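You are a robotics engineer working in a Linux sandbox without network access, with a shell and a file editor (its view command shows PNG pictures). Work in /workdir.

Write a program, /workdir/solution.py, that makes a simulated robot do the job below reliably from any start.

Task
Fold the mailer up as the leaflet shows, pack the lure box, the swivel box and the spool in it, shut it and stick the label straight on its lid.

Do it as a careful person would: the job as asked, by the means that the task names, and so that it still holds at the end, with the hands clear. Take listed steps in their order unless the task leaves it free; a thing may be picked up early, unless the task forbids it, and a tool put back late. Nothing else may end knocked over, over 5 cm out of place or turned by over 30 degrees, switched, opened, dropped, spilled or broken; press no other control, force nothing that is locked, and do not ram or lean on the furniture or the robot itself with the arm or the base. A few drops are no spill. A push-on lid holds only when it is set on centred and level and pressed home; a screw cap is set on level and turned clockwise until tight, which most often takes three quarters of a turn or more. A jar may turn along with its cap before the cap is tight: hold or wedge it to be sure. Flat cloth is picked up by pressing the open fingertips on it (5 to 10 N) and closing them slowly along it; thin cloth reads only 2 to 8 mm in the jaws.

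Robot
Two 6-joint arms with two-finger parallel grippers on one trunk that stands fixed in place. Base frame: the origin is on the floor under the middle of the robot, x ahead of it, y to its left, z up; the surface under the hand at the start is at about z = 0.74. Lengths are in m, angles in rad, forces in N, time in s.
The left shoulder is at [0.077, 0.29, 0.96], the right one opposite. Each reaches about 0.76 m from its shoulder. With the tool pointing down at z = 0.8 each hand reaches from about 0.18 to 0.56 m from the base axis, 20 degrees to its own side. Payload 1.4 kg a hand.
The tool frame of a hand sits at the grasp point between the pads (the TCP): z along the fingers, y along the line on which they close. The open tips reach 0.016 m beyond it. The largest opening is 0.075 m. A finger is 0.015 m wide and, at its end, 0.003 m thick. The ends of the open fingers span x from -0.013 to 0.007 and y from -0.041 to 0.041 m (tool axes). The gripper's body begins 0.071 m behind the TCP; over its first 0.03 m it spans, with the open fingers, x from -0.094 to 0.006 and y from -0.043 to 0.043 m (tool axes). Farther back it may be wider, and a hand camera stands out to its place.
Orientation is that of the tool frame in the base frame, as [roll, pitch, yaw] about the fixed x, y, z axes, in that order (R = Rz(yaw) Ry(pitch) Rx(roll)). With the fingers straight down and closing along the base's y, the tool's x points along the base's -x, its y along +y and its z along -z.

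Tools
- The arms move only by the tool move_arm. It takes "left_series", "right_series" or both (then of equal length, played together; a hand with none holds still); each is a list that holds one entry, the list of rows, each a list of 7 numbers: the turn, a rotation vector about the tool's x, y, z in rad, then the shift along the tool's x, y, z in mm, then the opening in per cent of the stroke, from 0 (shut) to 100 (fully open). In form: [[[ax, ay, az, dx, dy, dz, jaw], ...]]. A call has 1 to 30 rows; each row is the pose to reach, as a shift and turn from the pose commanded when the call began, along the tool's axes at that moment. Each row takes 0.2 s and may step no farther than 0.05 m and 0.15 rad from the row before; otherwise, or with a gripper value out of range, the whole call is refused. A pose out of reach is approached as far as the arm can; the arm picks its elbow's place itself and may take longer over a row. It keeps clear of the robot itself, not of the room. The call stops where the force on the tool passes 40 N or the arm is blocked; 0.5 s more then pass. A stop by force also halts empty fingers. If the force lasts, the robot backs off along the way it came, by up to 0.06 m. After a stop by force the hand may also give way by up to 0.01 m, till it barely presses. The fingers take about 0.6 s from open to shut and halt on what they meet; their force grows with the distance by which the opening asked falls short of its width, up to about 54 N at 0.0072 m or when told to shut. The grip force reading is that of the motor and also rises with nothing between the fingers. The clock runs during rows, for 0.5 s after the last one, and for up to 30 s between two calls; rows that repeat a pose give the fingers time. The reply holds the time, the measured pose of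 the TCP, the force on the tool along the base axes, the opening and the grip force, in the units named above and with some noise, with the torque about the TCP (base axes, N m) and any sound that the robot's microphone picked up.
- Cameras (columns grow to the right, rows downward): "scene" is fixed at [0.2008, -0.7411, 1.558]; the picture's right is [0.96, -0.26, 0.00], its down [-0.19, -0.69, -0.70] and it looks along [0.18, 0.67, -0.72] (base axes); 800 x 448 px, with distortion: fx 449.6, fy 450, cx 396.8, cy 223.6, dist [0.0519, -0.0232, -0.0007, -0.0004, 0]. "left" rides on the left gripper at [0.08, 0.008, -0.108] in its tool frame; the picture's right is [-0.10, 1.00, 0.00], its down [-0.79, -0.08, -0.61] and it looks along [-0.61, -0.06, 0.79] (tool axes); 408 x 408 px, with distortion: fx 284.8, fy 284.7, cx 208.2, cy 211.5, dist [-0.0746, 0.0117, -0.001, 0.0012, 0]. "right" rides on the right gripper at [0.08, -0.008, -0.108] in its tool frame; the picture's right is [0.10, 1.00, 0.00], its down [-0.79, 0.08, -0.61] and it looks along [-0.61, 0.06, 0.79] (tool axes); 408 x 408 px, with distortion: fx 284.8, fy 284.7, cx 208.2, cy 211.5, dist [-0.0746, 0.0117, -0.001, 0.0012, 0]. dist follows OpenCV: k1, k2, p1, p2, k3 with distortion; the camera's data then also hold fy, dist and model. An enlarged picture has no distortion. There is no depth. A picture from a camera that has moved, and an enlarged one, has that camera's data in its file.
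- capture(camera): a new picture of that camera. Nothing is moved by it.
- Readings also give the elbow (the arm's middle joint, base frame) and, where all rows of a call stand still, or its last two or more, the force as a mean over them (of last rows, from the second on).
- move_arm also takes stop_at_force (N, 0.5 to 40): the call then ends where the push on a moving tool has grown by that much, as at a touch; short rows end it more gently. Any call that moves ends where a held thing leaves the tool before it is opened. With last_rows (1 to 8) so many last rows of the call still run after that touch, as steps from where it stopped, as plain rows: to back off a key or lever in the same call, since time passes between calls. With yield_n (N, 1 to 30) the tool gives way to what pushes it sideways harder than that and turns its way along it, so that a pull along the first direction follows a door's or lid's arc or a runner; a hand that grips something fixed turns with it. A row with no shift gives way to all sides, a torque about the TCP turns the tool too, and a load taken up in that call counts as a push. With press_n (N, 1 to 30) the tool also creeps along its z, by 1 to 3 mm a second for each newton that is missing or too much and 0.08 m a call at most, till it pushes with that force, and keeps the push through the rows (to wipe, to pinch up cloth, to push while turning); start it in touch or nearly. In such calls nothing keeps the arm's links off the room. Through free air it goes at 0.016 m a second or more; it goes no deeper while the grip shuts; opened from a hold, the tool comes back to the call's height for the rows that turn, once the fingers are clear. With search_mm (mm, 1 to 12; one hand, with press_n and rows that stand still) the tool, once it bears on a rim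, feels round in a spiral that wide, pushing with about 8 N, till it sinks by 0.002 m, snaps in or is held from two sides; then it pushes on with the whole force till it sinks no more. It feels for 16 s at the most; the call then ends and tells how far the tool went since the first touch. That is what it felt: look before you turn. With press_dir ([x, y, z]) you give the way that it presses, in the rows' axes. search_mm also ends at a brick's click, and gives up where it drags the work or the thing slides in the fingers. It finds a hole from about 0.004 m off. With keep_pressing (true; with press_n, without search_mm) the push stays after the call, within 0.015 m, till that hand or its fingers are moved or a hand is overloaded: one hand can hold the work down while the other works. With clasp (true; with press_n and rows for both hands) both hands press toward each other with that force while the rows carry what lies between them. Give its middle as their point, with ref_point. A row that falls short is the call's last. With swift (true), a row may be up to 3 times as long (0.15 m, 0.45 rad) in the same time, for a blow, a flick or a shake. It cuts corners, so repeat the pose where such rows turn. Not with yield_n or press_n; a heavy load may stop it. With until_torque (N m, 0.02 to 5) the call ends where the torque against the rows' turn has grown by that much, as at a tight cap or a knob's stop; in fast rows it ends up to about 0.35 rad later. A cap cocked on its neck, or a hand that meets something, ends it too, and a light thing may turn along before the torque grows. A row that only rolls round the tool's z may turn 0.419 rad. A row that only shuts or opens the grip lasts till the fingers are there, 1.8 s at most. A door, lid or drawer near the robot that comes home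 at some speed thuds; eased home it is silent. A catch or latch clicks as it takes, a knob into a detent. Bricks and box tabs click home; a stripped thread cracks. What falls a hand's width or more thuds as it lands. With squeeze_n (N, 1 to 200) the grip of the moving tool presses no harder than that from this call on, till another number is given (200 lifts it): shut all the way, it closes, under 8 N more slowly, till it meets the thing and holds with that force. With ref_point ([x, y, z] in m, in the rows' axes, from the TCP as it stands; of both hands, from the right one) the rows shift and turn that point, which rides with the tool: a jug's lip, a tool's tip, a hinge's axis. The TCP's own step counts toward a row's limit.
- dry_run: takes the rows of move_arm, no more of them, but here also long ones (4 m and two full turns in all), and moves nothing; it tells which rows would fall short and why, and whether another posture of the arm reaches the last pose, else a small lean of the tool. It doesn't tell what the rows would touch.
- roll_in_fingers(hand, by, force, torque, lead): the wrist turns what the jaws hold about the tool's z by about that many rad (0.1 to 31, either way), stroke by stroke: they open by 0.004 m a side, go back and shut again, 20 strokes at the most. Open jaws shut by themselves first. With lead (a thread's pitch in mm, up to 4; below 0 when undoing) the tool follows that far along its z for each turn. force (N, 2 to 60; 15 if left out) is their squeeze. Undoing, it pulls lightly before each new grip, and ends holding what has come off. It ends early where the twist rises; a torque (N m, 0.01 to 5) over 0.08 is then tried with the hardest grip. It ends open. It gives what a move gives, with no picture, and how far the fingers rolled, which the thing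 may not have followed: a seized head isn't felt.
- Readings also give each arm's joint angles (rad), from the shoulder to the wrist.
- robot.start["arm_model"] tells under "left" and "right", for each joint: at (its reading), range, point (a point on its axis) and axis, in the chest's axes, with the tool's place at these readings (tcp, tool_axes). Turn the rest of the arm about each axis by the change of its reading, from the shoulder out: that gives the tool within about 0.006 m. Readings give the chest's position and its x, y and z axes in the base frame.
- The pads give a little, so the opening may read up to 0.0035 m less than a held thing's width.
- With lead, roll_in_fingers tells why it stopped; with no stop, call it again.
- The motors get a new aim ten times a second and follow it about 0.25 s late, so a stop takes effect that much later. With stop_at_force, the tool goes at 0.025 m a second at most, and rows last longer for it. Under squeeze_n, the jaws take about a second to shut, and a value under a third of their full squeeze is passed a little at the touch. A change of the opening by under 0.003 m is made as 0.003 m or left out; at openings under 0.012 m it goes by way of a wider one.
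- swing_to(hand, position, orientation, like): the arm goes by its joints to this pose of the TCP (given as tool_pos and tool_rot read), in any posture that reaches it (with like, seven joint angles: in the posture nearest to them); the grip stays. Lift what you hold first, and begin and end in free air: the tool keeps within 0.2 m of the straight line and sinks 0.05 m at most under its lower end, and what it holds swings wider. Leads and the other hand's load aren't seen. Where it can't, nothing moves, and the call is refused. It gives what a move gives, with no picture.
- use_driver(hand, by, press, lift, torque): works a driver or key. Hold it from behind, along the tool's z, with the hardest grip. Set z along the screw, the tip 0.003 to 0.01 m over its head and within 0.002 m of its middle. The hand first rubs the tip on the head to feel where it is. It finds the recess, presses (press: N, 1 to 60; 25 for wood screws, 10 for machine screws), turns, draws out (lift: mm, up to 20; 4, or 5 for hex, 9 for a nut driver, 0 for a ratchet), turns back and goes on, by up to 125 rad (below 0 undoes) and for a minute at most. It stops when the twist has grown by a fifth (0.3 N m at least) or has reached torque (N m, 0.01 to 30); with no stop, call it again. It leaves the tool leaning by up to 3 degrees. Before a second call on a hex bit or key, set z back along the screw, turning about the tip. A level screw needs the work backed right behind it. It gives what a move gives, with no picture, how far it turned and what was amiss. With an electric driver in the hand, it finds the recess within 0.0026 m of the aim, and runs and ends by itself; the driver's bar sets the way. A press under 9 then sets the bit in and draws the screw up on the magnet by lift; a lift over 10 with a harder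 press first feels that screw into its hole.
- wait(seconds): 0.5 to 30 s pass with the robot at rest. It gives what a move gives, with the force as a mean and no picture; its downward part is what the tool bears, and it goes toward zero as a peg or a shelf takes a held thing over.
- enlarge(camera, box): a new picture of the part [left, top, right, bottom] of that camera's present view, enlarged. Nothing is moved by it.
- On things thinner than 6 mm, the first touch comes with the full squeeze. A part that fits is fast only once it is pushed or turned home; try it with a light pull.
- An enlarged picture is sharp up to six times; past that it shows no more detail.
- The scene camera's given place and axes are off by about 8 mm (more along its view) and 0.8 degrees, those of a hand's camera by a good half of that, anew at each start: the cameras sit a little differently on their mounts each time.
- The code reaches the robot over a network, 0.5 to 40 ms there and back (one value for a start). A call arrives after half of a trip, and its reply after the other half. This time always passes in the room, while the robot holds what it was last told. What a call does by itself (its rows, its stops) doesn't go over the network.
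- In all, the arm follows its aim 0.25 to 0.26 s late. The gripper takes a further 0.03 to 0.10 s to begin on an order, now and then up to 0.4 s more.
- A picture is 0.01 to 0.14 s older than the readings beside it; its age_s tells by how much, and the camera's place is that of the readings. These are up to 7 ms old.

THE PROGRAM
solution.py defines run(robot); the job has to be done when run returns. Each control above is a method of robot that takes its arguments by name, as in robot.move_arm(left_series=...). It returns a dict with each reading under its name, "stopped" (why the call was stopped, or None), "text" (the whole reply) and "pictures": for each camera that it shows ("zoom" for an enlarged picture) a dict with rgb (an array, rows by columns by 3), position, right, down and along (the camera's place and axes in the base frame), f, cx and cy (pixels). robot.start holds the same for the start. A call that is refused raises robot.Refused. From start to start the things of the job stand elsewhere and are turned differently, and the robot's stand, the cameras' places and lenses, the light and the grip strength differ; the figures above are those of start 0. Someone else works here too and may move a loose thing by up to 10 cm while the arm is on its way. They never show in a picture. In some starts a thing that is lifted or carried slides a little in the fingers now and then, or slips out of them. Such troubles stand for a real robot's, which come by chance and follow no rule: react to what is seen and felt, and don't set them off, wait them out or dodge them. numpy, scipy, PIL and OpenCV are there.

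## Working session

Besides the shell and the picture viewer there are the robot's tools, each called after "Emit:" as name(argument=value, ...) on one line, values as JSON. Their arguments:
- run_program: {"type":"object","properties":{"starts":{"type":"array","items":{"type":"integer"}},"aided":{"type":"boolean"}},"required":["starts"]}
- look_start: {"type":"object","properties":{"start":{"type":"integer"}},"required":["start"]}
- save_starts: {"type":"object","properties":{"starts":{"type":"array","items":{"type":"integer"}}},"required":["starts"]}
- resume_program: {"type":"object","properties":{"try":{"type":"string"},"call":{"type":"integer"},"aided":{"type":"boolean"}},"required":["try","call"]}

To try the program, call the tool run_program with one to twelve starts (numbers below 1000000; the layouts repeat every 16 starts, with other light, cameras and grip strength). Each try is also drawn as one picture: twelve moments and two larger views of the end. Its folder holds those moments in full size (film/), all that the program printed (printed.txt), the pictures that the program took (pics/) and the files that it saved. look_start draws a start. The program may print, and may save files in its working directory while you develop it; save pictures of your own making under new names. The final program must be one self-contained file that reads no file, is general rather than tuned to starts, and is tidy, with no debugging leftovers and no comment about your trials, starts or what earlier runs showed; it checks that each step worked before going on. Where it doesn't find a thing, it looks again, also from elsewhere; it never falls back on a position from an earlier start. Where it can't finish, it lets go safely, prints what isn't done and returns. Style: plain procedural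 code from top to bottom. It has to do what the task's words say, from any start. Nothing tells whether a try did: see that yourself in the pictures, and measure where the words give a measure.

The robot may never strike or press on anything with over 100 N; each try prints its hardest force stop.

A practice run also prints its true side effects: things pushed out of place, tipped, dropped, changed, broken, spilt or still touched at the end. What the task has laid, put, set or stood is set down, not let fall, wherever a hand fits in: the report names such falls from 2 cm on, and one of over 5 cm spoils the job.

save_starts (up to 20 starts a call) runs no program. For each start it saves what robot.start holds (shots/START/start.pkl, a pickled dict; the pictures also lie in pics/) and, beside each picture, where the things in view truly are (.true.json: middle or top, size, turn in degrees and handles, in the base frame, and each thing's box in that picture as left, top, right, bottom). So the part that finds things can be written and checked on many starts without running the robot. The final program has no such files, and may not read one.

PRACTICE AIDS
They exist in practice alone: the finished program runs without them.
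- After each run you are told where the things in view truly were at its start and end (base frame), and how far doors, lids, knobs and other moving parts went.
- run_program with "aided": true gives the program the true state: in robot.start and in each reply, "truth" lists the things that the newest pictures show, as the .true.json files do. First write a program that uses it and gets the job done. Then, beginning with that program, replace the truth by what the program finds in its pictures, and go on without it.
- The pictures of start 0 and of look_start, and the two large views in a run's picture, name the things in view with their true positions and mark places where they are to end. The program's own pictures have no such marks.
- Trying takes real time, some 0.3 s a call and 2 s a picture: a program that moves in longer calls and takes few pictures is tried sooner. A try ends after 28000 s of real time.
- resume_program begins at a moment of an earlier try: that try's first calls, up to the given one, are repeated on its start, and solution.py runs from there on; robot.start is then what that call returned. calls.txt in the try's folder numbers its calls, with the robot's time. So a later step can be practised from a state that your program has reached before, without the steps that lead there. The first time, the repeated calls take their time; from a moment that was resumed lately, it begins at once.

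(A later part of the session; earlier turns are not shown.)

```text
truly, at the start (base frame, m): mailer middle [0.538, -0.045, 0.741], turned 93.0 degrees; lure box middle [0.337, 0.262, 0.748], turned 108.0 degrees; mailer inside top [0.534, -0.045, 0.743], turned 93.0 degrees; swivel box middle [0.433, 0.248, 0.748], turned -110.0 degrees; spool middle [0.616, 0.317, 0.748], turned 53.0 degrees; label middle [0.436, -0.435, 0.815], turned -57.0 degrees; mailer tuck flap middle [0.293, -0.056, 0.741], turned to -0.0 degrees (shut 90.0, open 0.0); mailer lid middle [0.371, -0.053, 0.741], turned to -0.0 degrees (shut 90.0, open 0.0); mailer left lid wing middle [0.378, -0.161, 0.741], turned to 0.0 degrees (shut 90.0, open 0.0); mailer back wall middle [0.454, -0.049, 0.741], turned to -0.0 degrees (shut 90.0, open 0.0); mailer left back ear middle [0.461, -0.159, 0.741], turned to 0.0 degrees (shut 90.0, open 0.0); mailer right lid wing middle [0.368, 0.056, 0.741], turned to 0.0 degrees (shut 90.0, open 0.0); mailer right back ear middle [0.45, 0.062, 0.741], turned to 0.0 degrees (shut 90.0, open 0.0); mailer left outer wall middle [0.544, -0.175, 0.741], turned to -0.0 degrees (shut 90.0, open 0.0); mailer right inner wall middle [0.528, 0.164, 0.741], turned to 0.0 degrees (shut 90.0, open 0.0); mailer right wall top middle [0.529, 0.125, 0.741], turned to 0.0 degrees (shut 90.0, open 0.0)
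truly, at the end (base frame, m): mailer middle [0.628, 0.072, 0.741], turned -81.0 degrees; lure box middle [0.651, 0.094, 0.768], turned 99.0 degrees; mailer inside top [0.632, 0.073, 0.743], turned -81.0 degrees; swivel box middle [0.639, 0.106, 0.751], turned -170.0 degrees; spool middle [0.652, 0.045, 0.751], turned -5.0 degrees; label middle [0.436, -0.435, 0.815], turned -57.0 degrees; label feeder middle [0.477, -0.407, 0.777], turned -57.0 degrees; mailer left lid wing middle [0.613, 0.153, 0.83], turned to 89.9 degrees (shut 90.0, open 0.0); mailer left wall top middle [0.614, 0.161, 0.815], turned to 80.4 degrees (shut 90.0, open 0.0); mailer tuck flap middle [0.582, 0.065, 0.876], turned to 58.7 degrees (shut 90.0, open 0.0); mailer left outer wall middle [0.613, 0.164, 0.778], turned to 89.7 degrees (shut 90.0, open 0.0); mailer left inner wall middle [0.614, 0.157, 0.78], turned to 99.0 degrees (shut 90.0, open 0.0)
truly, parts that move: mailer tuck flap turns from 90 (shut) to 0 (open) degrees: -0 at the start, -2 to 119.7 on the way, 58.7 at the end; mailer lid turns from 90 (shut) to 0 (open) degrees: -0 at the start, -7.9 to 86.4 on the way, 41.9 at the end; mailer left lid wing turns from 90 (shut) to 0 (open) degrees: 0 at the start, 0 to 164.2 on the way, 89.9 at the end; mailer back wall turns from 90 (shut) to 0 (open) degrees: -0 at the start, -0 to 91.1 on the way, 90.3 at the end; mailer left back ear turns from 90 (shut) to 0 (open) degrees: 0 at the start, -0.7 to 130.7 on the way, 89.4 at the end; mailer right lid wing turns from 90 (shut) to 0 (open) degrees: 0 at the start, 0 to 168 on the way, 91.2 at the end; mailer right back ear turns from 90 (shut) to 0 (open) degrees: 0 at the start, -1.7 to 122.7 on the way, 89.4 at the end; mailer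 left outer wall turns from 90 (shut) to 0 (open) degrees: -0 at the start, -0 to 90 on the way, 89.7 at the end
2388 s; FAILED the lid is not shut ['shut_lid:1996'] | FAILED a move was cut short ['shut_lid:1995', 'prebend_tuck:2334', 'prebend_tuck:1965', 'hold:955', 'need:929'] | Gave up: a move was cut short. Not done: shut the lid; stick the label on; see that the lid is still shut.

start 136: the program ran to its end; ended at 1117 s after 641 calls; force stops 0; side effects: none; picture: runs/091_start136/film.png
truly, at the start (base frame, m): mailer middle [0.434, -0.073, 0.741], turned -96.0 degrees; lure box middle [0.389, 0.353, 0.748], turned 65.0 degrees; mailer inside top [0.438, -0.073, 0.743], turned -96.0 degrees; swivel box middle [0.439, 0.245, 0.748], turned -84.0 degrees; spool middle [0.568, 0.205, 0.748], turned 86.0 degrees; label middle [0.548, -0.396, 0.815], turned -98.0 degrees; mailer left inner wall middle [0.457, 0.135, 0.741], turned to 0.0 degrees (shut 90.0, open 0.0); mailer left wall top middle [0.453, 0.096, 0.741], turned to 0.0 degrees (shut 90.0, open 0.0); mailer left front ear middle [0.365, 0.046, 0.741], turned to -0.0 degrees (shut 90.0, open 0.0); mailer left outer wall middle [0.449, 0.057, 0.741], turned to -0.0 degrees (shut 90.0, open 0.0); mailer left back ear middle [0.528, 0.028, 0.741], turned to 0.0 degrees (shut 90.0, open 0.0); mailer right inner wall middle [0.412, -0.28, 0.741], turned to 0.0 degrees (shut 90.0, open 0.0); mailer front wall middle [0.351, -0.064, 0.741], turned to -0.0 degrees (shut 90.0, open 0.0); mailer right wall top middle [0.416, -0.242, 0.741], turned to 0.0 degrees (shut 90.0, open 0.0); mailer left lid wing middle [0.61, 0.017, 0.741], turned to 0.0 degrees (shut 90.0, open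 0.0); mailer right front ear middle [0.34, -0.174, 0.741], turned to -0.0 degrees (shut 90.0, open 0.0)
truly, at the end (base frame, m): mailer middle [0.43, -0.137, 0.741], turned -33.0 degrees; label middle [0.548, -0.396, 0.815], turned -98.0 degrees; mailer front wall middle [0.404, -0.177, 0.778], turned to 89.5 degrees (shut 90.0, open 0.0); mailer tuck flap middle [0.405, -0.174, 0.781], turned to 90.2 degrees (shut 90.0, open 0.0); mailer left front ear middle [0.34, -0.11, 0.777], turned to 89.4 degrees (shut 90.0, open 0.0); mailer left wall top middle [0.355, -0.087, 0.815], turned to 79.8 degrees (shut 90.0, open 0.0); mailer lid middle [0.43, -0.137, 0.814], turned to 89.5 degrees (shut 90.0, open 0.0); mailer left lid wing middle [0.363, -0.09, 0.788], turned to 90.5 degrees (shut 90.0, open 0.0); mailer left inner wall middle [0.358, -0.089, 0.78], turned to 99.6 degrees (shut 90.0, open 0.0); mailer left outer wall middle [0.352, -0.085, 0.778], turned to 89.7 degrees (shut 90.0, open 0.0); mailer right wall top middle [0.505, -0.187, 0.814], turned to 91.0 degrees (shut 90.0, open 0.0); mailer right lid wing middle [0.5, -0.18, 0.788], turned to 90.3 degrees (shut 90.0, open 0.0); mailer right inner wall middle [0.502, -0.185, 0.779], turned to 88.4 degrees (shut 90.0, open 0.0); mailer right outer wall middle [0.508, -0.189, 0.778], turned to 89.6 degrees (shut 90.0, open 0.0); mailer back wall middle [0.456, -0.098, 0.778], turned to 90.8 degrees (shut 90.0, open 0.0); label feeder middle [0.598, -0.403, 0.777], turned -98.0 degrees
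truly, parts that move: mailer left inner wall turns from 90 (shut) to 0 (open) degrees: 0 at the start, 0 to 112.1 on the way, 99.6 at the end; mailer left wall top turns from 90 (shut) to 0 (open) degrees: 0 at the start, 0 to 91.9 on the way, 79.8 at the end; mailer left front ear turns from 90 (shut) to 0 (open) degrees: -0 at the start, -0 to 166.2 on the way, 89.4 at the end; mailer left outer wall turns from 90 (shut) to 0 (open) degrees: -0 at the start, -0 to 90 on the way, 89.7 at the end; mailer left back ear turns from 90 (shut) to 0 (open) degrees: 0 at the start, -0.2 to 127.9 on the way, 89.4 at the end; mailer right inner wall turns from 90 (shut) to 0 (open) degrees: 0 at the start, 0 to 109.7 on the way, 88.4 at the end; mailer front wall turns from 90 (shut) to 0 (open) degrees: -0 at the start, -0.2 to 90.7 on the way, 89.5 at the end; mailer right wall top turns from 90 (shut) to 0 (open) degrees: 0 at the start, 0 to 91.7 on the way, 91 at the end
2526 s; PROVOKE | FAILED the lid is not shut ['shut_lid:1996'] | FAILED the tuck flap does not stay bent ['shut_lid:1995', 'prebend_tuck:2334', 'prebend_tuck:1978'] | Gave up: the tuck flap does not stay bent. Not done: shut the lid; stick the label on; see that the lid is still shut.

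start 137: the program ran to its end; ended at 910 s after 469 calls; force stops 0; side effects: none; picture: runs/091_start137/film.png
truly, at the start (base frame, m): mailer middle [0.454, 0.016, 0.741], turned -62.0 degrees; lure box middle [0.375, 0.309, 0.748], turned -74.0 degrees; mailer inside top [0.458, 0.018, 0.743], turned -62.0 degrees; swivel box middle [0.678, 0.296, 0.748], turned -179.0 degrees; spool middle [0.677, 0.446, 0.748], turned 167.0 degrees; label middle [0.435, -0.378, 0.815], turned -94.0 degrees; label feeder middle [0.485, -0.381, 0.777], turned -94.0 degrees; mailer left inner wall middle [0.356, 0.2, 0.741], turned to 0.0 degrees (shut 90.0, open 0.0); mailer left wall top middle [0.374, 0.166, 0.741], turned to 0.0 degrees (shut 90.0, open 0.0); mailer left outer wall middle [0.393, 0.131, 0.741], turned to -0.0 degrees (shut 90.0, open 0.0); mailer left front ear middle [0.329, 0.075, 0.741], turned to -0.0 degrees (shut 90.0, open 0.0); mailer left back ear middle [0.475, 0.153, 0.741], turned to 0.0 degrees (shut 90.0, open 0.0); mailer left lid wing middle [0.549, 0.189, 0.741], turned to 0.0 degrees (shut 90.0, open 0.0); mailer right front ear middle [0.433, -0.121, 0.741], turned to -0.0 degrees (shut 90.0, open 0.0); mailer front wall middle [0.38, -0.023, 0.741], turned to -0.0 degrees (shut 90.0, open 0.0); mailer back wall middle [0.528, 0.056, 0.741], turned to -0.0 degrees (shut 90.0, open 0.0)
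truly, at the end (base frame, m): mailer middle [0.452, 0.017, 0.741], turned -58.0 degrees; label middle [0.459, 0.006, 0.822], turned -56.0 degrees; label feeder middle [0.485, -0.381, 0.777], turned -94.0 degrees; mailer left wall top middle [0.404, 0.094, 0.815], turned to 81.1 degrees (shut 90.0, open 0.0); mailer left outer wall middle [0.403, 0.097, 0.778], turned to 89.7 degrees (shut 90.0, open 0.0); mailer left lid wing middle [0.408, 0.086, 0.794], turned to 91.3 degrees (shut 90.0, open 0.0); mailer left inner wall middle [0.406, 0.091, 0.78], turned to 98.2 degrees (shut 90.0, open 0.0); mailer right front ear middle [0.477, -0.073, 0.777], turned to 89.4 degrees (shut 90.0, open 0.0); mailer right wall top middle [0.5, -0.059, 0.815], turned to 89.7 degrees (shut 90.0, open 0.0); mailer tuck flap middle [0.414, -0.006, 0.793], turned to 97.3 degrees (shut 90.0, open 0.0); mailer lid middle [0.452, 0.018, 0.82], turned to 81.6 degrees (shut 90.0, open 0.0); mailer right lid wing middle [0.494, -0.053, 0.794], turned to 89.9 degrees (shut 90.0, open 0.0); mailer front wall middle [0.411, -0.008, 0.778], turned to 89.4 degrees (shut 90.0, open 0.0); mailer right outer wall middle [0.501, -0.062, 0.778], turned to 89.6 degrees (shut 90.0, open 0.0); mailer back wall middle [0.492, 0.042, 0.778], turned to 91.0 degrees (shut 90.0, open 0.0)
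truly, parts that move: mailer left inner wall turns from 90 (shut) to 0 (open) degrees: 0 at the start, 0 to 111.7 on the way, 98.2 at the end; mailer left wall top turns from 90 (shut) to 0 (open) degrees: 0 at the start, 0 to 93 on the way, 81.1 at the end; mailer left outer wall turns from 90 (shut) to 0 (open) degrees: -0 at the start, -0 to 90 on the way, 89.7 at the end; mailer left front ear turns from 90 (shut) to 0 (open) degrees: -0 at the start, -0 to 165.9 on the way, 89.4 at the end; mailer left back ear turns from 90 (shut) to 0 (open) degrees: 0 at the start, 0 to 130.8 on the way, 89.4 at the end; mailer left lid wing turns from 90 (shut) to 0 (open) degrees: 0 at the start, -1.4 to 165.2 on the way, 91.3 at the end; mailer right front ear turns from 90 (shut) to 0 (open) degrees: -0 at the start, -0 to 167 on the way, 89.4 at the end; mailer front wall turns from 90 (shut) to 0 (open) degrees: -0 at the start, -0.2 to 91.1 on the way, 89.4 at the end
2072 s;

start 138: the program ran to its end; ended at 1168 s after 606 calls; force stops 0; side effects: none; picture: runs/091_start138/film.png
truly, at the start (base frame, m): mailer middle [0.45, -0.128, 0.741], turned -91.0 degrees; lure box middle [0.391, 0.199, 0.748], turned -32.0 degrees; mailer inside top [0.454, -0.128, 0.743], turned -91.0 degrees; swivel box middle [0.563, 0.126, 0.748], turned -105.0 degrees; spool middle [0.643, 0.268, 0.748], turned 64.0 degrees; label middle [0.347, -0.492, 0.815], turned -93.0 degrees; mailer front wall middle [0.367, -0.126, 0.741], turned to -0.0 degrees (shut 90.0, open 0.0); mailer left inner wall middle [0.454, 0.081, 0.741], turned to 0.0 degrees (shut 90.0, open 0.0); mailer left front ear middle [0.37, -0.015, 0.741], turned to -0.0 degrees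 (shut 90.0, open 0.0); mailer left wall top middle [0.454, 0.042, 0.741], turned to 0.0 degrees (shut 90.0, open 0.0); mailer right front ear middle [0.366, -0.237, 0.741], turned to -0.0 degrees (shut 90.0, open 0.0); mailer left outer wall middle [0.453, 0.002, 0.741], turned to -0.0 degrees (shut 90.0, open 0.0); mailer right outer wall middle [0.448, -0.258, 0.741], turned to -0.0 degrees (shut 90.0, open 0.0); mailer right wall top middle [0.447, -0.298, 0.741], turned to 0.0 degrees (shut 90.0, open 0.0); mailer back wall middle [0.535, -0.129, 0.741], turned to -0.0 degrees (shut 90.0, open 0.0); mailer left back ear middle [0.535, -0.018, 0.741], turned to 0.0 degrees (shut 90.0, open 0.0)
truly, at the end (base frame, m): mailer middle [0.546, -0.001, 0.741], turned -82.0 degrees; lure box middle [0.55, 0.004, 0.768], turned -78.0 degrees; mailer inside top [0.55, -0.001, 0.743], turned -82.0 degrees; swivel box middle [0.545, 0.034, 0.751], turned -172.0 degrees; spool middle [0.557, -0.03, 0.751], turned 19.0 degrees; label middle [0.347, -0.492, 0.815], turned -93.0 degrees; label feeder middle [0.397, -0.495, 0.777], turned -93.0 degrees; mailer left lid wing middle [0.545, 0.082, 0.85], turned to 88.5 degrees (shut 90.0, open 0.0); mailer left wall top middle [0.533, 0.088, 0.815], turned to 79.4 degrees (shut 90.0, open 0.0); mailer left front ear middle [0.507, 0.084, 0.776], turned to 89.4 degrees (shut 90.0, open 0.0); mailer left outer wall middle [0.533, 0.091, 0.778], turned to 89.7 degrees (shut 90.0, open 0.0); mailer left inner wall middle [0.534, 0.084, 0.78], turned to 99.9 degrees (shut 90.0, open 0.0); mailer right front ear middle [0.533, -0.094, 0.776], turned to 89.4 degrees (shut 90.0, open 0.0); mailer right wall top middle [0.559, -0.09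, 0.814], turned to 93.0 degrees (shut 90.0, open 0.0); mailer right lid wing middle [0.568, -0.08, 0.85], turned to 91.5 degrees (shut 90.0, open 0.0); mailer tuck flap middle [0.54, -0.002, 0.918], turned to 47.8 degrees (shut 90.0, open 0.0)
truly, parts that move: mailer front wall turns from 90 (shut) to 0 (open) degrees: -0 at the start, -0.2 to 91.1 on the way, 90.3 at the end; mailer left inner wall turns from 90 (shut) to 0 (open) degrees: 0 at the start, 0 to 111.4 on the way, 99.9 at the end; mailer left front ear turns from 90 (shut) to 0 (open) degrees: -0 at the start, -0 to 168.8 on the way, 89.4 at the end; mailer left wall top turns from 90 (shut) to 0 (open) degrees: 0 at the start, 0 to 91.4 on the way, 79.4 at the end; mailer right front ear turns from 90 (shut) to 0 (open) degrees: -0 at the start, -0 to 166.5 on the way, 89.4 at the end; mailer left outer wall turns from 90 (shut) to 0 (open) degrees: -0 at the start, -0.3 to 90 on the way, 89.7 at the end; mailer right outer wall turns from 90 (shut) to 0 (open) degrees: -0 at the start, -0 to 90.3 on the way, 89.6 at the end; mailer right wall top turns from 90 (shut) to 0 (open) degrees: 0 at the start, 0 to 94.2 on the way, 93 at the end
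2487 s; PROVOKE | FAILED the lid is not shut ['shut_lid:1996'] | FAILED the lid is not shut ['shut_lid:1996'] | Gave up: the lid is not shut. Not done: shut the lid; stick the label on; see that the lid is still shut.

start 139: the program ran to its end; ended at 1188 s after 631 calls; force stops 0; side effects: none; picture: runs/091_start139/film.png
truly, at the start (base frame, m): mailer middle [0.464, -0.08, 0.741], turned 133.0 degrees; lure box middle [0.46, 0.147, 0.748], turned -136.0 degrees; mailer inside top [0.461, -0.083, 0.743], turned 133.0 degrees; swivel box middle [0.447, 0.373, 0.748], turned 174.0 degrees; spool middle [0.69, 0.204, 0.748], turned 169.0 degrees; label middle [0.515, -0.386, 0.815], turned -68.0 degrees; mailer right back ear middle [0.328, -0.055, 0.741], turned to 0.0 degrees (shut 90.0, open 0.0); mailer right lid wing middle [0.269, -0.113, 0.741], turned to -0.0 degrees (shut 90.0, open 0.0); mailer back wall middle [0.402, -0.137, 0.741], turned to -0.0 degrees (shut 90.0, open 0.0); mailer lid middle [0.342, -0.193, 0.741], turned to -0.0 degrees (shut 90.0, open 0.0); mailer right inner wall middle [0.322, 0.073, 0.741], turned to -0.0 degrees (shut 90.0, open 0.0); mailer right outer wall middle [0.376, 0.015, 0.741], turned to -0.0 degrees (shut 90.0, open 0.0); mailer right wall top middle [0.349, 0.044, 0.741], turned to -0.0 degrees (shut 90.0, open 0.0); mailer right front ear middle [0.449, 0.057, 0.741], turned to -0.0 degrees (shut 90.0, open 0.0); mailer tuck flap middle [0.284, -0.247, 0.741], turned to -0.0 degrees (shut 90.0, open 0.0); mailer left back ear middle [0.479, -0.217, 0.741], turned to 0.0 degrees (shut 90.0, open 0.0)
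truly, at the end (base frame, m): mailer middle [0.643, 0.109, 0.741], turned -53.0 degrees; lure box middle [0.651, 0.129, 0.768], turned 135.0 degrees; spool middle [0.667, 0.094, 0.751], turned -147.0 degrees; label middle [0.515, -0.386, 0.815], turned -68.0 degrees; label feeder middle [0.561, -0.367, 0.777], turned -68.0 degrees; mailer left wall top middle [0.588, 0.181, 0.815], turned to 79.0 degrees (shut 90.0, open 0.0); mailer left lid wing middle [0.591, 0.173, 0.83], turned to 90.4 degrees (shut 90.0, open 0.0); mailer left front ear middle [0.567, 0.165, 0.776], turned to 89.4 degrees (shut 90.0, open 0.0); mailer left outer wall middle [0.586, 0.184, 0.778], turned to 89.7 degrees (shut 90.0, open 0.0); mailer left inner wall middle [0.59, 0.178, 0.78], turned to 100.3 degrees (shut 90.0, open 0.0); mailer tuck flap middle [0.605, 0.08, 0.881], turned to 50.5 degrees (shut 90.0, open 0.0)
truly, parts that move: mailer right back ear turns from 90 (shut) to 0 (open) degrees: 0 at the start, -0.1 to 129.7 on the way, 89.4 at the end; mailer right lid wing turns from 90 (shut) to 0 (open) degrees: -0 at the start, -0 to 163.4 on the way, 90.8 at the end; mailer back wall turns from 90 (shut) to 0 (open) degrees: -0 at the start, -0 to 91.1 on the way, 90.7 at the end; mailer lid turns from 90 (shut) to 0 (open) degrees: -0 at the start, -8.3 to 86.5 on the way, 41.4 at the end; mailer right inner wall turns from 90 (shut) to 0 (open) degrees: -0 at the start, -0.1 to 111 on the way, 86.5 at the end; mailer right outer wall turns from 90 (shut) to 0 (open) degrees: -0 at the start, -0.1 to 90.3 on the way, 89.6 at the end; mailer right wall top turns from 90 (shut) to 0 (open) degrees: -0 at the start, -0 to 94.8 on the way, 93 at the end; mailer right front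 ear turns from 90 (shut) to 0 (open) degrees: -0 at the start, -0 to 165.6 on the way, 89.4 at the end
2475 s; FAILED the lid is not shut ['shut_lid:1996'] | FAILED the tuck flap does not stay bent ['shut_lid:1995', 'prebend_tuck:2334', 'prebend_tuck:1978'] | Gave up: the tuck flap does not stay bent. Not done: shut the lid; stick the label on; see that the lid is still shut.

start 140: the program ran to its end; ended at 881 s after 460 calls; force stops 1, the hardest at 40 N; side effects: tackle mailer is still touched; picture: runs/091_start140/film.png
truly, at the start (base frame, m): mailer middle [0.422, -0.01, 0.741], turned -121.0 degrees; lure box middle [0.414, 0.343, 0.748], turned 18.0 degrees; mailer inside top [0.426, -0.012, 0.743], turned -121.0 degrees; swivel box middle [0.518, 0.367, 0.748], turned -161.0 degrees; spool middle [0.338, 0.221, 0.748], turned 131.0 degrees; label middle [0.492, -0.314, 0.815], turned -64.0 degrees; mailer left front ear middle [0.41, 0.128, 0.741], turned to -0.0 degrees (shut 90.0, open 0.0); mailer front wall middle [0.351, 0.034, 0.741], turned to -0.0 degrees (shut 90.0, open 0.0); mailer left wall top middle [0.511, 0.135, 0.741], turned to 0.0 degrees (shut 90.0, open 0.0); mailer left outer wall middle [0.49, 0.101, 0.741], turned to -0.0 degrees (shut 90.0, open 0.0); mailer left inner wall middle [0.531, 0.169, 0.741], turned to 0.0 degrees (shut 90.0, open 0.0); mailer right inner wall middle [0.313, -0.188, 0.741], turned to 0.0 degrees (shut 90.0, open 0.0); label feeder middle [0.537, -0.292, 0.777], turned -64.0 degrees; mailer right wall top middle [0.334, -0.155, 0.741], turned to 0.0 degrees (shut 90.0, open 0.0); mailer right front ear middle [0.294, -0.061, 0.741], turned to -0.0 degrees (shut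 90.0, open 0.0); mailer left back ear middle [0.55, 0.042, 0.741], turned to 0.0 degrees (shut 90.0, open 0.0)
truly, at the end (base frame, m): mailer middle [0.239, 0.057, 0.782], turned -42.0 degrees; lure box middle [0.255, 0.085, 0.757], turned -42.0 degrees; label middle [0.492, -0.314, 0.815], turned -64.0 degrees; mailer left lid wing middle [0.259, 0.2, 0.765], turned to 87.3 degrees (shut 90.0, open 0.0); mailer tuck flap middle [0.347, 0.179, 0.79], turned to 94.6 degrees (shut 90.0, open 0.0); mailer left outer wall middle [0.194, 0.147, 0.773], turned to 89.7 degrees (shut 90.0, open 0.0); mailer left inner wall middle [0.201, 0.144, 0.774], turned to 99.0 degrees (shut 90.0, open 0.0); mailer front wall middle [0.252, 0.084, 0.834], turned to 89.5 degrees (shut 90.0, open 0.0); mailer lid middle [0.326, 0.146, 0.752], turned to -0.0 degrees (shut 90.0, open 0.0); mailer right lid wing middle [0.38, 0.091, 0.791], turned to 90.2 degrees (shut 90.0, open 0.0); mailer back wall middle [0.273, 0.085, 0.741], turned to 89.9 degrees (shut 90.0, open 0.0); mailer right wall top middle [0.352, 0.052, 0.807], turned to 86.6 degrees (shut 90.0, open 0.0); label feeder middle [0.537, -0.292, 0.777], turned -64.0 degrees; mailer right front ear middle [0.322, 0.024, 0.828], turned to 89.4 degrees (shut 90.0, open 0.0); mailer right inner wall middle [0.327, 0.028, 0.801], turned to 92.9 degrees (shut 90.0, open 0.0); mailer right outer wall middle [0.331, 0.023, 0.802], turned to 89.6 degrees (shut 90.0, open 0.0)
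truly, parts that move: mailer left front ear turns from 90 (shut) to 0 (open) degrees: -0 at the start, -0 to 170.3 on the way, 89.4 at the end; mailer front wall turns from 90 (shut) to 0 (open) degrees: -0 at the start, -0.2 to 91 on the way, 89.5 at the end; mailer left wall top turns from 90 (shut) to 0 (open) degrees: 0 at the start, 0 to 92.4 on the way, 80.4 at the end; mailer left outer wall turns from 90 (shut) to 0 (open) degrees: -0 at the start, -0 to 89.9 on the way, 89.7 at the end; mailer left inner wall turns from 90 (shut) to 0 (open) degrees: 0 at the start, 0 to 108.5 on the way, 99 at the end; mailer right inner wall turns from 90 (shut) to 0 (open) degrees: 0 at the start, 0 to 111.5 on the way, 92.9 at the end; mailer right wall top turns from 90 (shut) to 0 (open) degrees: 0 at the start, 0 to 91.2 on the way, 86.6 at the end; mailer right front ear turns from 90 (shut) to 0 (open) degrees: -0 at the start, -0 to 169 on the way, 89.4 at the end
1991 s; FAILED the mailer does not look as it should ['shut_lid:1984', 'look_at_lid:1951', 'look:1054'] | FAILED the mailer does not look as it should ['shut_lid:1984', 'look_at_lid:1951', 'look:1054'] | Gave up: the mailer does not look as it should. Not done: shut the lid; stick the label on; see that the lid is still shut.
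```

```bash
cd /workdir; for k in 126 128 131 132 134 135 137 139 140; do echo "## $k"; awk '/held:/{p=1} p' runs/091_start$k/out.txt | grep -v "^==\|every row" | sed -E 's/ [lr][fb]e~?=[0-9-]*//g; s/ [lr][OTI]~?=[0-9-]*//g; s/ [FB]~?=(89|90|91)//g; s/,74[0-9],/,/; s/^ *//; s/([0-9]\.[0-9]{3})[0-9]+/\1/g' | tr '\n' ' ' | sed -E 's/ (\[[0-9]+\] )/\n\1/g' | grep -v "held:\|pinched:" | head -12 | cut -c1-135; done
```

```text
## 126
[384] look l 0.96 M(433,-29,-75) err(-1,-0,-0.1) Lid=2/2 Tuck=0/-1
[390] tuck: M(445,-21,y-74,t0) Lid=6 Tuck=77 lW=89 rW=91 76 [1.9 1.  0.1]
[397] look l 0.94 M(433,-28,-76) err(3,-0,0.3) Lid=6/5 Tuck=36/38
[401] curled: M(445,-21,y-74,t0) Lid=12 Tuck=119 lW=89 rW=91 [ 5.8  6.1 -5.8]
[405] look l 0.96 M(435,-29,-76) err(1,-1,0.2) Lid=8/6 Tuck=58/61
[410] look l 0.97 M(434,-31,-76) err(-0,0,0.4) Lid=8/5 Tuck=59/61
[415] in: M(493,-7,y-82,t0) Lid=83 Tuck=62 lW=89 rW=91 [ 19.9 -12.3 -26.3] 0.044
[417] down: M(508,-5,y-85,t0) Lid=58 Tuck=74 lW=89 rW=91 [ 39.7 -25.7 -42.5]
[421] look l 0.97 M(522,-24,-80) err(0,-2,-1.2) Lid=43/41 Tuck=64/63
[424] look r 0.92 M(524,-21,-81) err(2,-4,0.1) Lid=43/41
[430] look l 0.98 M(519,-25,-81) err(-1,2,1.0) Lid=43/43 Tuck=65/63
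[434] lifted: M(533,-12,y-79,t0) B=88 Lid=-3 Tuck=70 lW=89 rW=92 [-2.9  0.3  4.6]
## 128
[390] look l 0.96 M(471,32,-61) err(-3,1,0.1) Lid=2/3 Tuck=0/-1
[396] tuck: M(475,40,y-60,t0) Lid=7 Tuck=76 lW=92 rW=90 76 [ 2.8  2.  -0.3]
[403] look l 0.94 M(472,33,-61) err(-2,0,-0.5) Lid=6/6 Tuck=36/38
[407] curled: M(475,40,y-61,t0) Lid=12 Tuck=121 lW=92 rW=90 [ 4.   6.2 -7.1]
[411] look l 0.97 M(473,32,-61) err(-3,-1,-0.4) Lid=8/6 Tuck=61/63
[416] look l 0.97 M(473,31,-61) err(-4,0,-0.4) Lid=8/6 Tuck=61/63
[421] in: M(475,40,y-60,t0) Lid=39 Tuck=139 lW=92 rW=90 [ 2.6 12.3  4.9] 0.043
[423] pulled: M(475,40,y-60,t0) Lid=45 Tuck=137 lW=92 rW=90 1.5 [2.2 9.1 2.6]
[425] pulled: M(473,39,y-60,t0) Lid=58 Tuck=133 lW=92 rW=90 2.8 [ 2.4  2.1 -2.3]
[427] pulled: M(472,38,y-60,t0) Lid=61 Tuck=132 lW=92 rW=90 3.2 [ 2.7 -0.2 -4. ]
[429] down: M(469,37,y-60,t0) Lid=92 Tuck=88 lW=91 rW=90 [ 3.1  4.9 -1.9]
[433] look l 0.98 M(468,29,-60) err(-4,-1,-0.4) Lid=105/90 Tuck=72/90 label (12, 35) 4.5 0.000 [-0.7  0.  -0.2] twisted [ 1.3 -0.1  1.2
## 131
[406] look l 0.97 M(458,38,-59) err(2,3,-1.2) Lid=4/4 Tuck=-1/-1
[412] tuck: M(458,38,y-59,t0) Lid=8 Tuck=75 lW=92 rW=92 76 [ 0.7  0.3 -1.4]
[419] look l 0.99 M(461,38,-59) err(1,1,-1.0) Lid=6/6 Tuck=36/38
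[423] curled: M(458,39,y-59,t0) Lid=14 Tuck=117 lW=92 rW=92 [ 3.6  5.3 -5.8]
[427] look l 0.97 M(462,37,-59) err(-1,-0,-1.1) Lid=9/7 Tuck=62/60
[432] look l 0.97 M(461,38,-59) err(0,1,-1.4) Lid=9/7 Tuck=58/60
[437] in: M(459,39,y-59,t0) Lid=46 Tuck=133 lW=92 rW=92 [0.7 9.  5.6] 0.044
[439] pulled: M(459,39,y-59,t0) Lid=58 Tuck=128 lW=92 rW=92 1.5 [ 1.5  3.6 -0.7]
[441] pulled: M(457,38,y-58,t0) Lid=66 Tuck=125 lW=92 rW=92 2.574 [ 1.5 -2.2 -4.7]
[443] down: M(455,40,y-58,t0) Lid=92 Tuck=88 lW=92 rW=92 [ 3.5  3.2 -1.9]
[447] look l 0.99 M(458,39,-58) err(0,1,-0.5) Lid=84/91 Tuck=92/88 label (12, 35) 4.5 0.000 [-0.5 -0.5 -0.4] twisted [-1.  -0.9 -1.5]
[467] look l 0.84 M(457,38,-59) err(0,2,-0.0)  held label [-11.5  -1.8] [ 0.9 -5.3 -1.1] 1.0 laid [-0.9  1.5  2.7]
## 132
[344] look l 0.97 M(477,32,-59) err(-1,1,-0.3) Lid=2/4 Tuck=1/-2
[350] tuck: M(487,33,y-59,t0) Lid=6 Tuck=78 lW=90 rW=91 76 [1.9 2.1 1.2]
[357] look l 0.98 M(478,34,-59) err(2,0,0.2) Lid=5/5 Tuck=37/39
[361] curled: M(488,34,y-59,t0) Lid=13 Tuck=118 lW=90 rW=91 [ 4.9  4.5 -6.3]
[365] look l 0.99 M(481,33,-59) err(-1,-1,0.2) Lid=8/7 Tuck=60/61
[370] look l 0.99 M(480,31,-59) err(-2,1,0.3) Lid=8/7 Tuck=60/61
[375] in: M(488,34,y-59,t0) Lid=37 Tuck=138 lW=90 rW=91 [ 2.  12.1  8.9] 0.043
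[377] pulled: M(488,34,y-59,t0) Lid=46 Tuck=135 lW=90 rW=91 1.5 [2.  7.9 4.7]
[379] pulled: M(488,34,y-59,t0) Lid=58 Tuck=131 lW=90 rW=91 2.8 [ 1.9  2.4 -0.8]
[381] pulled: M(486,33,y-59,t0) Lid=64 Tuck=129 lW=90 rW=91 3.2 [ 2.5 -2.2 -3.9]
[383] down: M(484,33,y-58,t0) Lid=92 Tuck=88 lW=90 rW=91 [ 3.8  2.5 -1.3]
[387] look l 0.71 M(476,31,-59) err(-2,0,0.6) Lid=73/90 Tuck=90/90
## 134
[381] look l 0.97 M(471,33,-61) err(-2,1,-0.2) Lid=2/2 Tuck=-0/-1
[387] tuck: M(471,41,y-59,t0) Lid=6 Tuck=79 lW=90 rW=91 78 [1.5 0.8 1.2]
[394] look l 0.96 M(471,33,-62) err(1,0,0.0) Lid=5/5 Tuck=39/40
[398] curled: M(472,41,y-60,t0) Lid=12 Tuck=120 lW=90 rW=91 [ 4.2  5.7 -6.5]
[402] look l 0.99 M(473,32,-62) err(-1,-1,-0.0) Lid=7/5 Tuck=61/63
[407] look l 1.00 M(473,31,-62) err(-2,-0,0.1) Lid=7/5 Tuck=61/63
[412] in: M(511,66,y-68,t0) Lid=84 Tuck=60 lW=90 rW=91 [ 13.2  -8.  -15.3] 0.044
[414] down: M(516,67,y-69,t0) Lid=86 Tuck=46 lW=90 rW=91 [9.5 5.  2.5]
[418] look l 0.92 M(519,48,-70) err(-2,0,1.0) Lid=53/52 Tuck=53/51
[421] look r 0.83 M(521,53,-69) err(2,-3,0.7) Lid=53/52
[427] look l 0.99 M(521,49,-68) err(-2,2,0.2) Lid=53/52 Tuck=51/51
[431] lifted: M(522,61,y-66,t0) B=88 Lid=-8 Tuck=65 lW=90 rW=92 [-2.5 -0.7  5.5]
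## 135
[386] look l 0.99 M(454,15,-55) err(-4,-0,-0.4) Lid=2/3 Tuck=1/-2
[392] tuck: M(459,7,y-56,t0) Lid=7 Tuck=76 lW=90 rW=91 76 [2.6 1.6 0. ]
[399] look l 1.00 M(456,16,-55) err(-1,-0,-0.7) Lid=5/5 Tuck=36/38
[403] curled: M(461,7,y-57,t0) Lid=10 Tuck=120 lW=90 rW=91 [ 3.5  7.  -5.9]
[407] look l 0.98 M(457,13,-55) err(-4,0,-0.8) Lid=7/6 Tuck=64/63
[412] look l 0.99 M(457,14,-55) err(-3,-0,-0.8) Lid=7/6 Tuck=62/63
[417] in: M(505,38,y-66,t0) Lid=81 Tuck=59 lW=90 rW=91 [ 16.   -9.9 -20. ] 0.044
[419] down: M(520,44,y-71,t0) Lid=60 Tuck=75 lW=90 rW=91 [ 43.2 -15.6 -42.7]
[423] look l 1.00 M(534,54,-61) err(-3,-1,-0.2) Lid=43/42 Tuck=64/63
[426] look r 1.00 M(531,60,-61) err(3,-1,-0.0) Lid=44/42
[432] look l 0.95 M(534,53,-61) err(-3,0,-0.0) Lid=44/42 Tuck=63/63
[436] lifted: M(540,45,y-62,t0) B=88 Lid=-5 Tuck=66 lW=90 rW=91 [-1.3 -0.   3.7]
## 137
[355] look l 0.95 M(469,32,-57) err(-3,1,-0.2) Lid=2/3 Tuck=1/-1
[361] tuck: M(484,37,y-57,t0) Lid=9 Tuck=74 lW=92 rW=90 76 [1.  1.1 0.7]
[368] look l 0.98 M(470,33,-58) err(-1,1,0.3) Lid=7/6 Tuck=35/37
[372] curled: M(484,37,y-57,t0) Lid=14 Tuck=120 lW=92 rW=90 [ 3.9  6.4 -6.2]
[376] look l 0.97 M(472,33,-58) err(-2,-0,0.1) Lid=8/7 Tuck=61/62
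[381] look l 0.99 M(472,32,-58) err(-3,1,0.4) Lid=8/7 Tuck=61/62
[386] in: M(475,32,y-56,t0) Lid=29 Tuck=142 lW=92 rW=90 [ 0.2 12.   3.2] 0.044
[388] pulled: M(474,32,y-56,t0) Lid=29 Tuck=142 lW=92 rW=90 1.5 [ 0.3 10.7  1.9]
[390] pulled: M(460,22,y-56,t0) Lid=27 Tuck=142 lW=92 rW=90 2.8 [-1.1  1.2 -1.4]
[392] pulled: M(460,21,y-57,t0) Lid=27 Tuck=142 lW=92 rW=90 3.2 [-1.1 -1.3 -2.4]
[394] down: M(456,20,y-58,t8) Lid=20 Tuck=101 lW=92 rW=90 [-2.4 17.4 16.9]
[398] look l 0.97 M(442,13,-58) err(-3,-1,-0.1) Lid=11/12 Tuck=79/78
## 139
[375] look l 0.91 M(465,45,-59) err(-1,2,-0.2) Lid=2/3 Tuck=0/-1
[381] tuck: M(465,37,y-60,t0) Lid=6 Tuck=77 lW=91 rW=91 76 [ 1.4  0.7 -0.9]
[388] look l 0.93 M(467,46,-59) err(0,1,0.1) Lid=5/5 Tuck=37/39
[392] curled: M(466,37,y-60,t0) Lid=12 Tuck=120 lW=91 rW=91 [ 3.9  7.1 -6.8]
[396] look l 0.95 M(468,46,-59) err(-0,0,-0.0) Lid=8/6 Tuck=59/62
[401] look l 0.99 M(469,44,-59) err(-2,1,-0.1) Lid=8/6 Tuck=60/62
[406] in: M(508,69,y-66,t0) Lid=82 Tuck=61 lW=91 rW=91 [ 15.4 -11.6 -20.7] 0.045
[408] down: M(521,74,y-70,t0) Lid=64 Tuck=74 lW=91 rW=91 [ 39.9 -19.3 -39.1]
[412] look l 0.97 M(548,82,-63) err(-1,1,-0.4) Lid=46/45 Tuck=65/62
[415] look r 0.94 M(549,90,-63) err(5,-4,0.1) Lid=46/45 ! 418 stopped in row 4 (right hand): the arm was blocked (hand on something out
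[425] look l 0.97 M(554,83,-60) err(-3,1,0.5) Lid=46/45 Tuck=64/62
[429] lifted: M(552,75,y-61,t0) B=88 Lid=-4 Tuck=68 lW=91 rW=91 [-2.9 -1.9  6.2]
## 140
[395] look l 0.86 M(465,50,-60) err(2,0,-0.9) Lid=-0/-1 Tuck=3/-1
[401] tuck: M(461,55,y-59,t0) Lid=5 Tuck=78 lW=88 rW=91 76 [ 1.6  2.3 -1. ]
[408] look l 0.90 M(463,52,-60) err(5,1,-0.7) Lid=5/2 Tuck=36/39
[412] curled: M(461,55,y-59,t0) Lid=9 Tuck=121 lW=88 rW=91 [ 2.   9.2 -6.3]
[416] look l 0.89 M(464,51,-60) err(4,0,-0.5) Lid=6/2 Tuck=57/62
[421] look l 0.91 M(464,50,-60) err(2,1,-0.4) Lid=5/2 Tuck=58/62
[426] in: M(464,60,y-61,t0) Lid=-2 Tuck=124 lW=88 rW=91 [ 10.6  -2.1 -10.9] 0.044
[428] down: M(428,45,y-64,t0) F=86 B=87 Lid=-5 Tuck=170 lW=88 rW~=91 [ 16.3  -0.1 -12.7]
[432] look l 0.19 M(475,137,-76) err(-57,-151,28.7) Lid=-71/-8 Tuck=3/158 ! 433 None ['heard: thud, thud']
[434] look l 0.00 M(715,-49,-28) err(-465,-128,-15.6) Lid=90/-8 Tuck=90/95
[434] look l 0.00 M(727,27,-62) err(-250,-414,18.7) Lid=127/-8 Tuck=113/95/89 B=135/86 lW=99/88 rW=97/90
[436] look l 0.00 M(390,-367,-81) err(-441,-81,37.6) Lid=55/-0 Tuck=110/95
```

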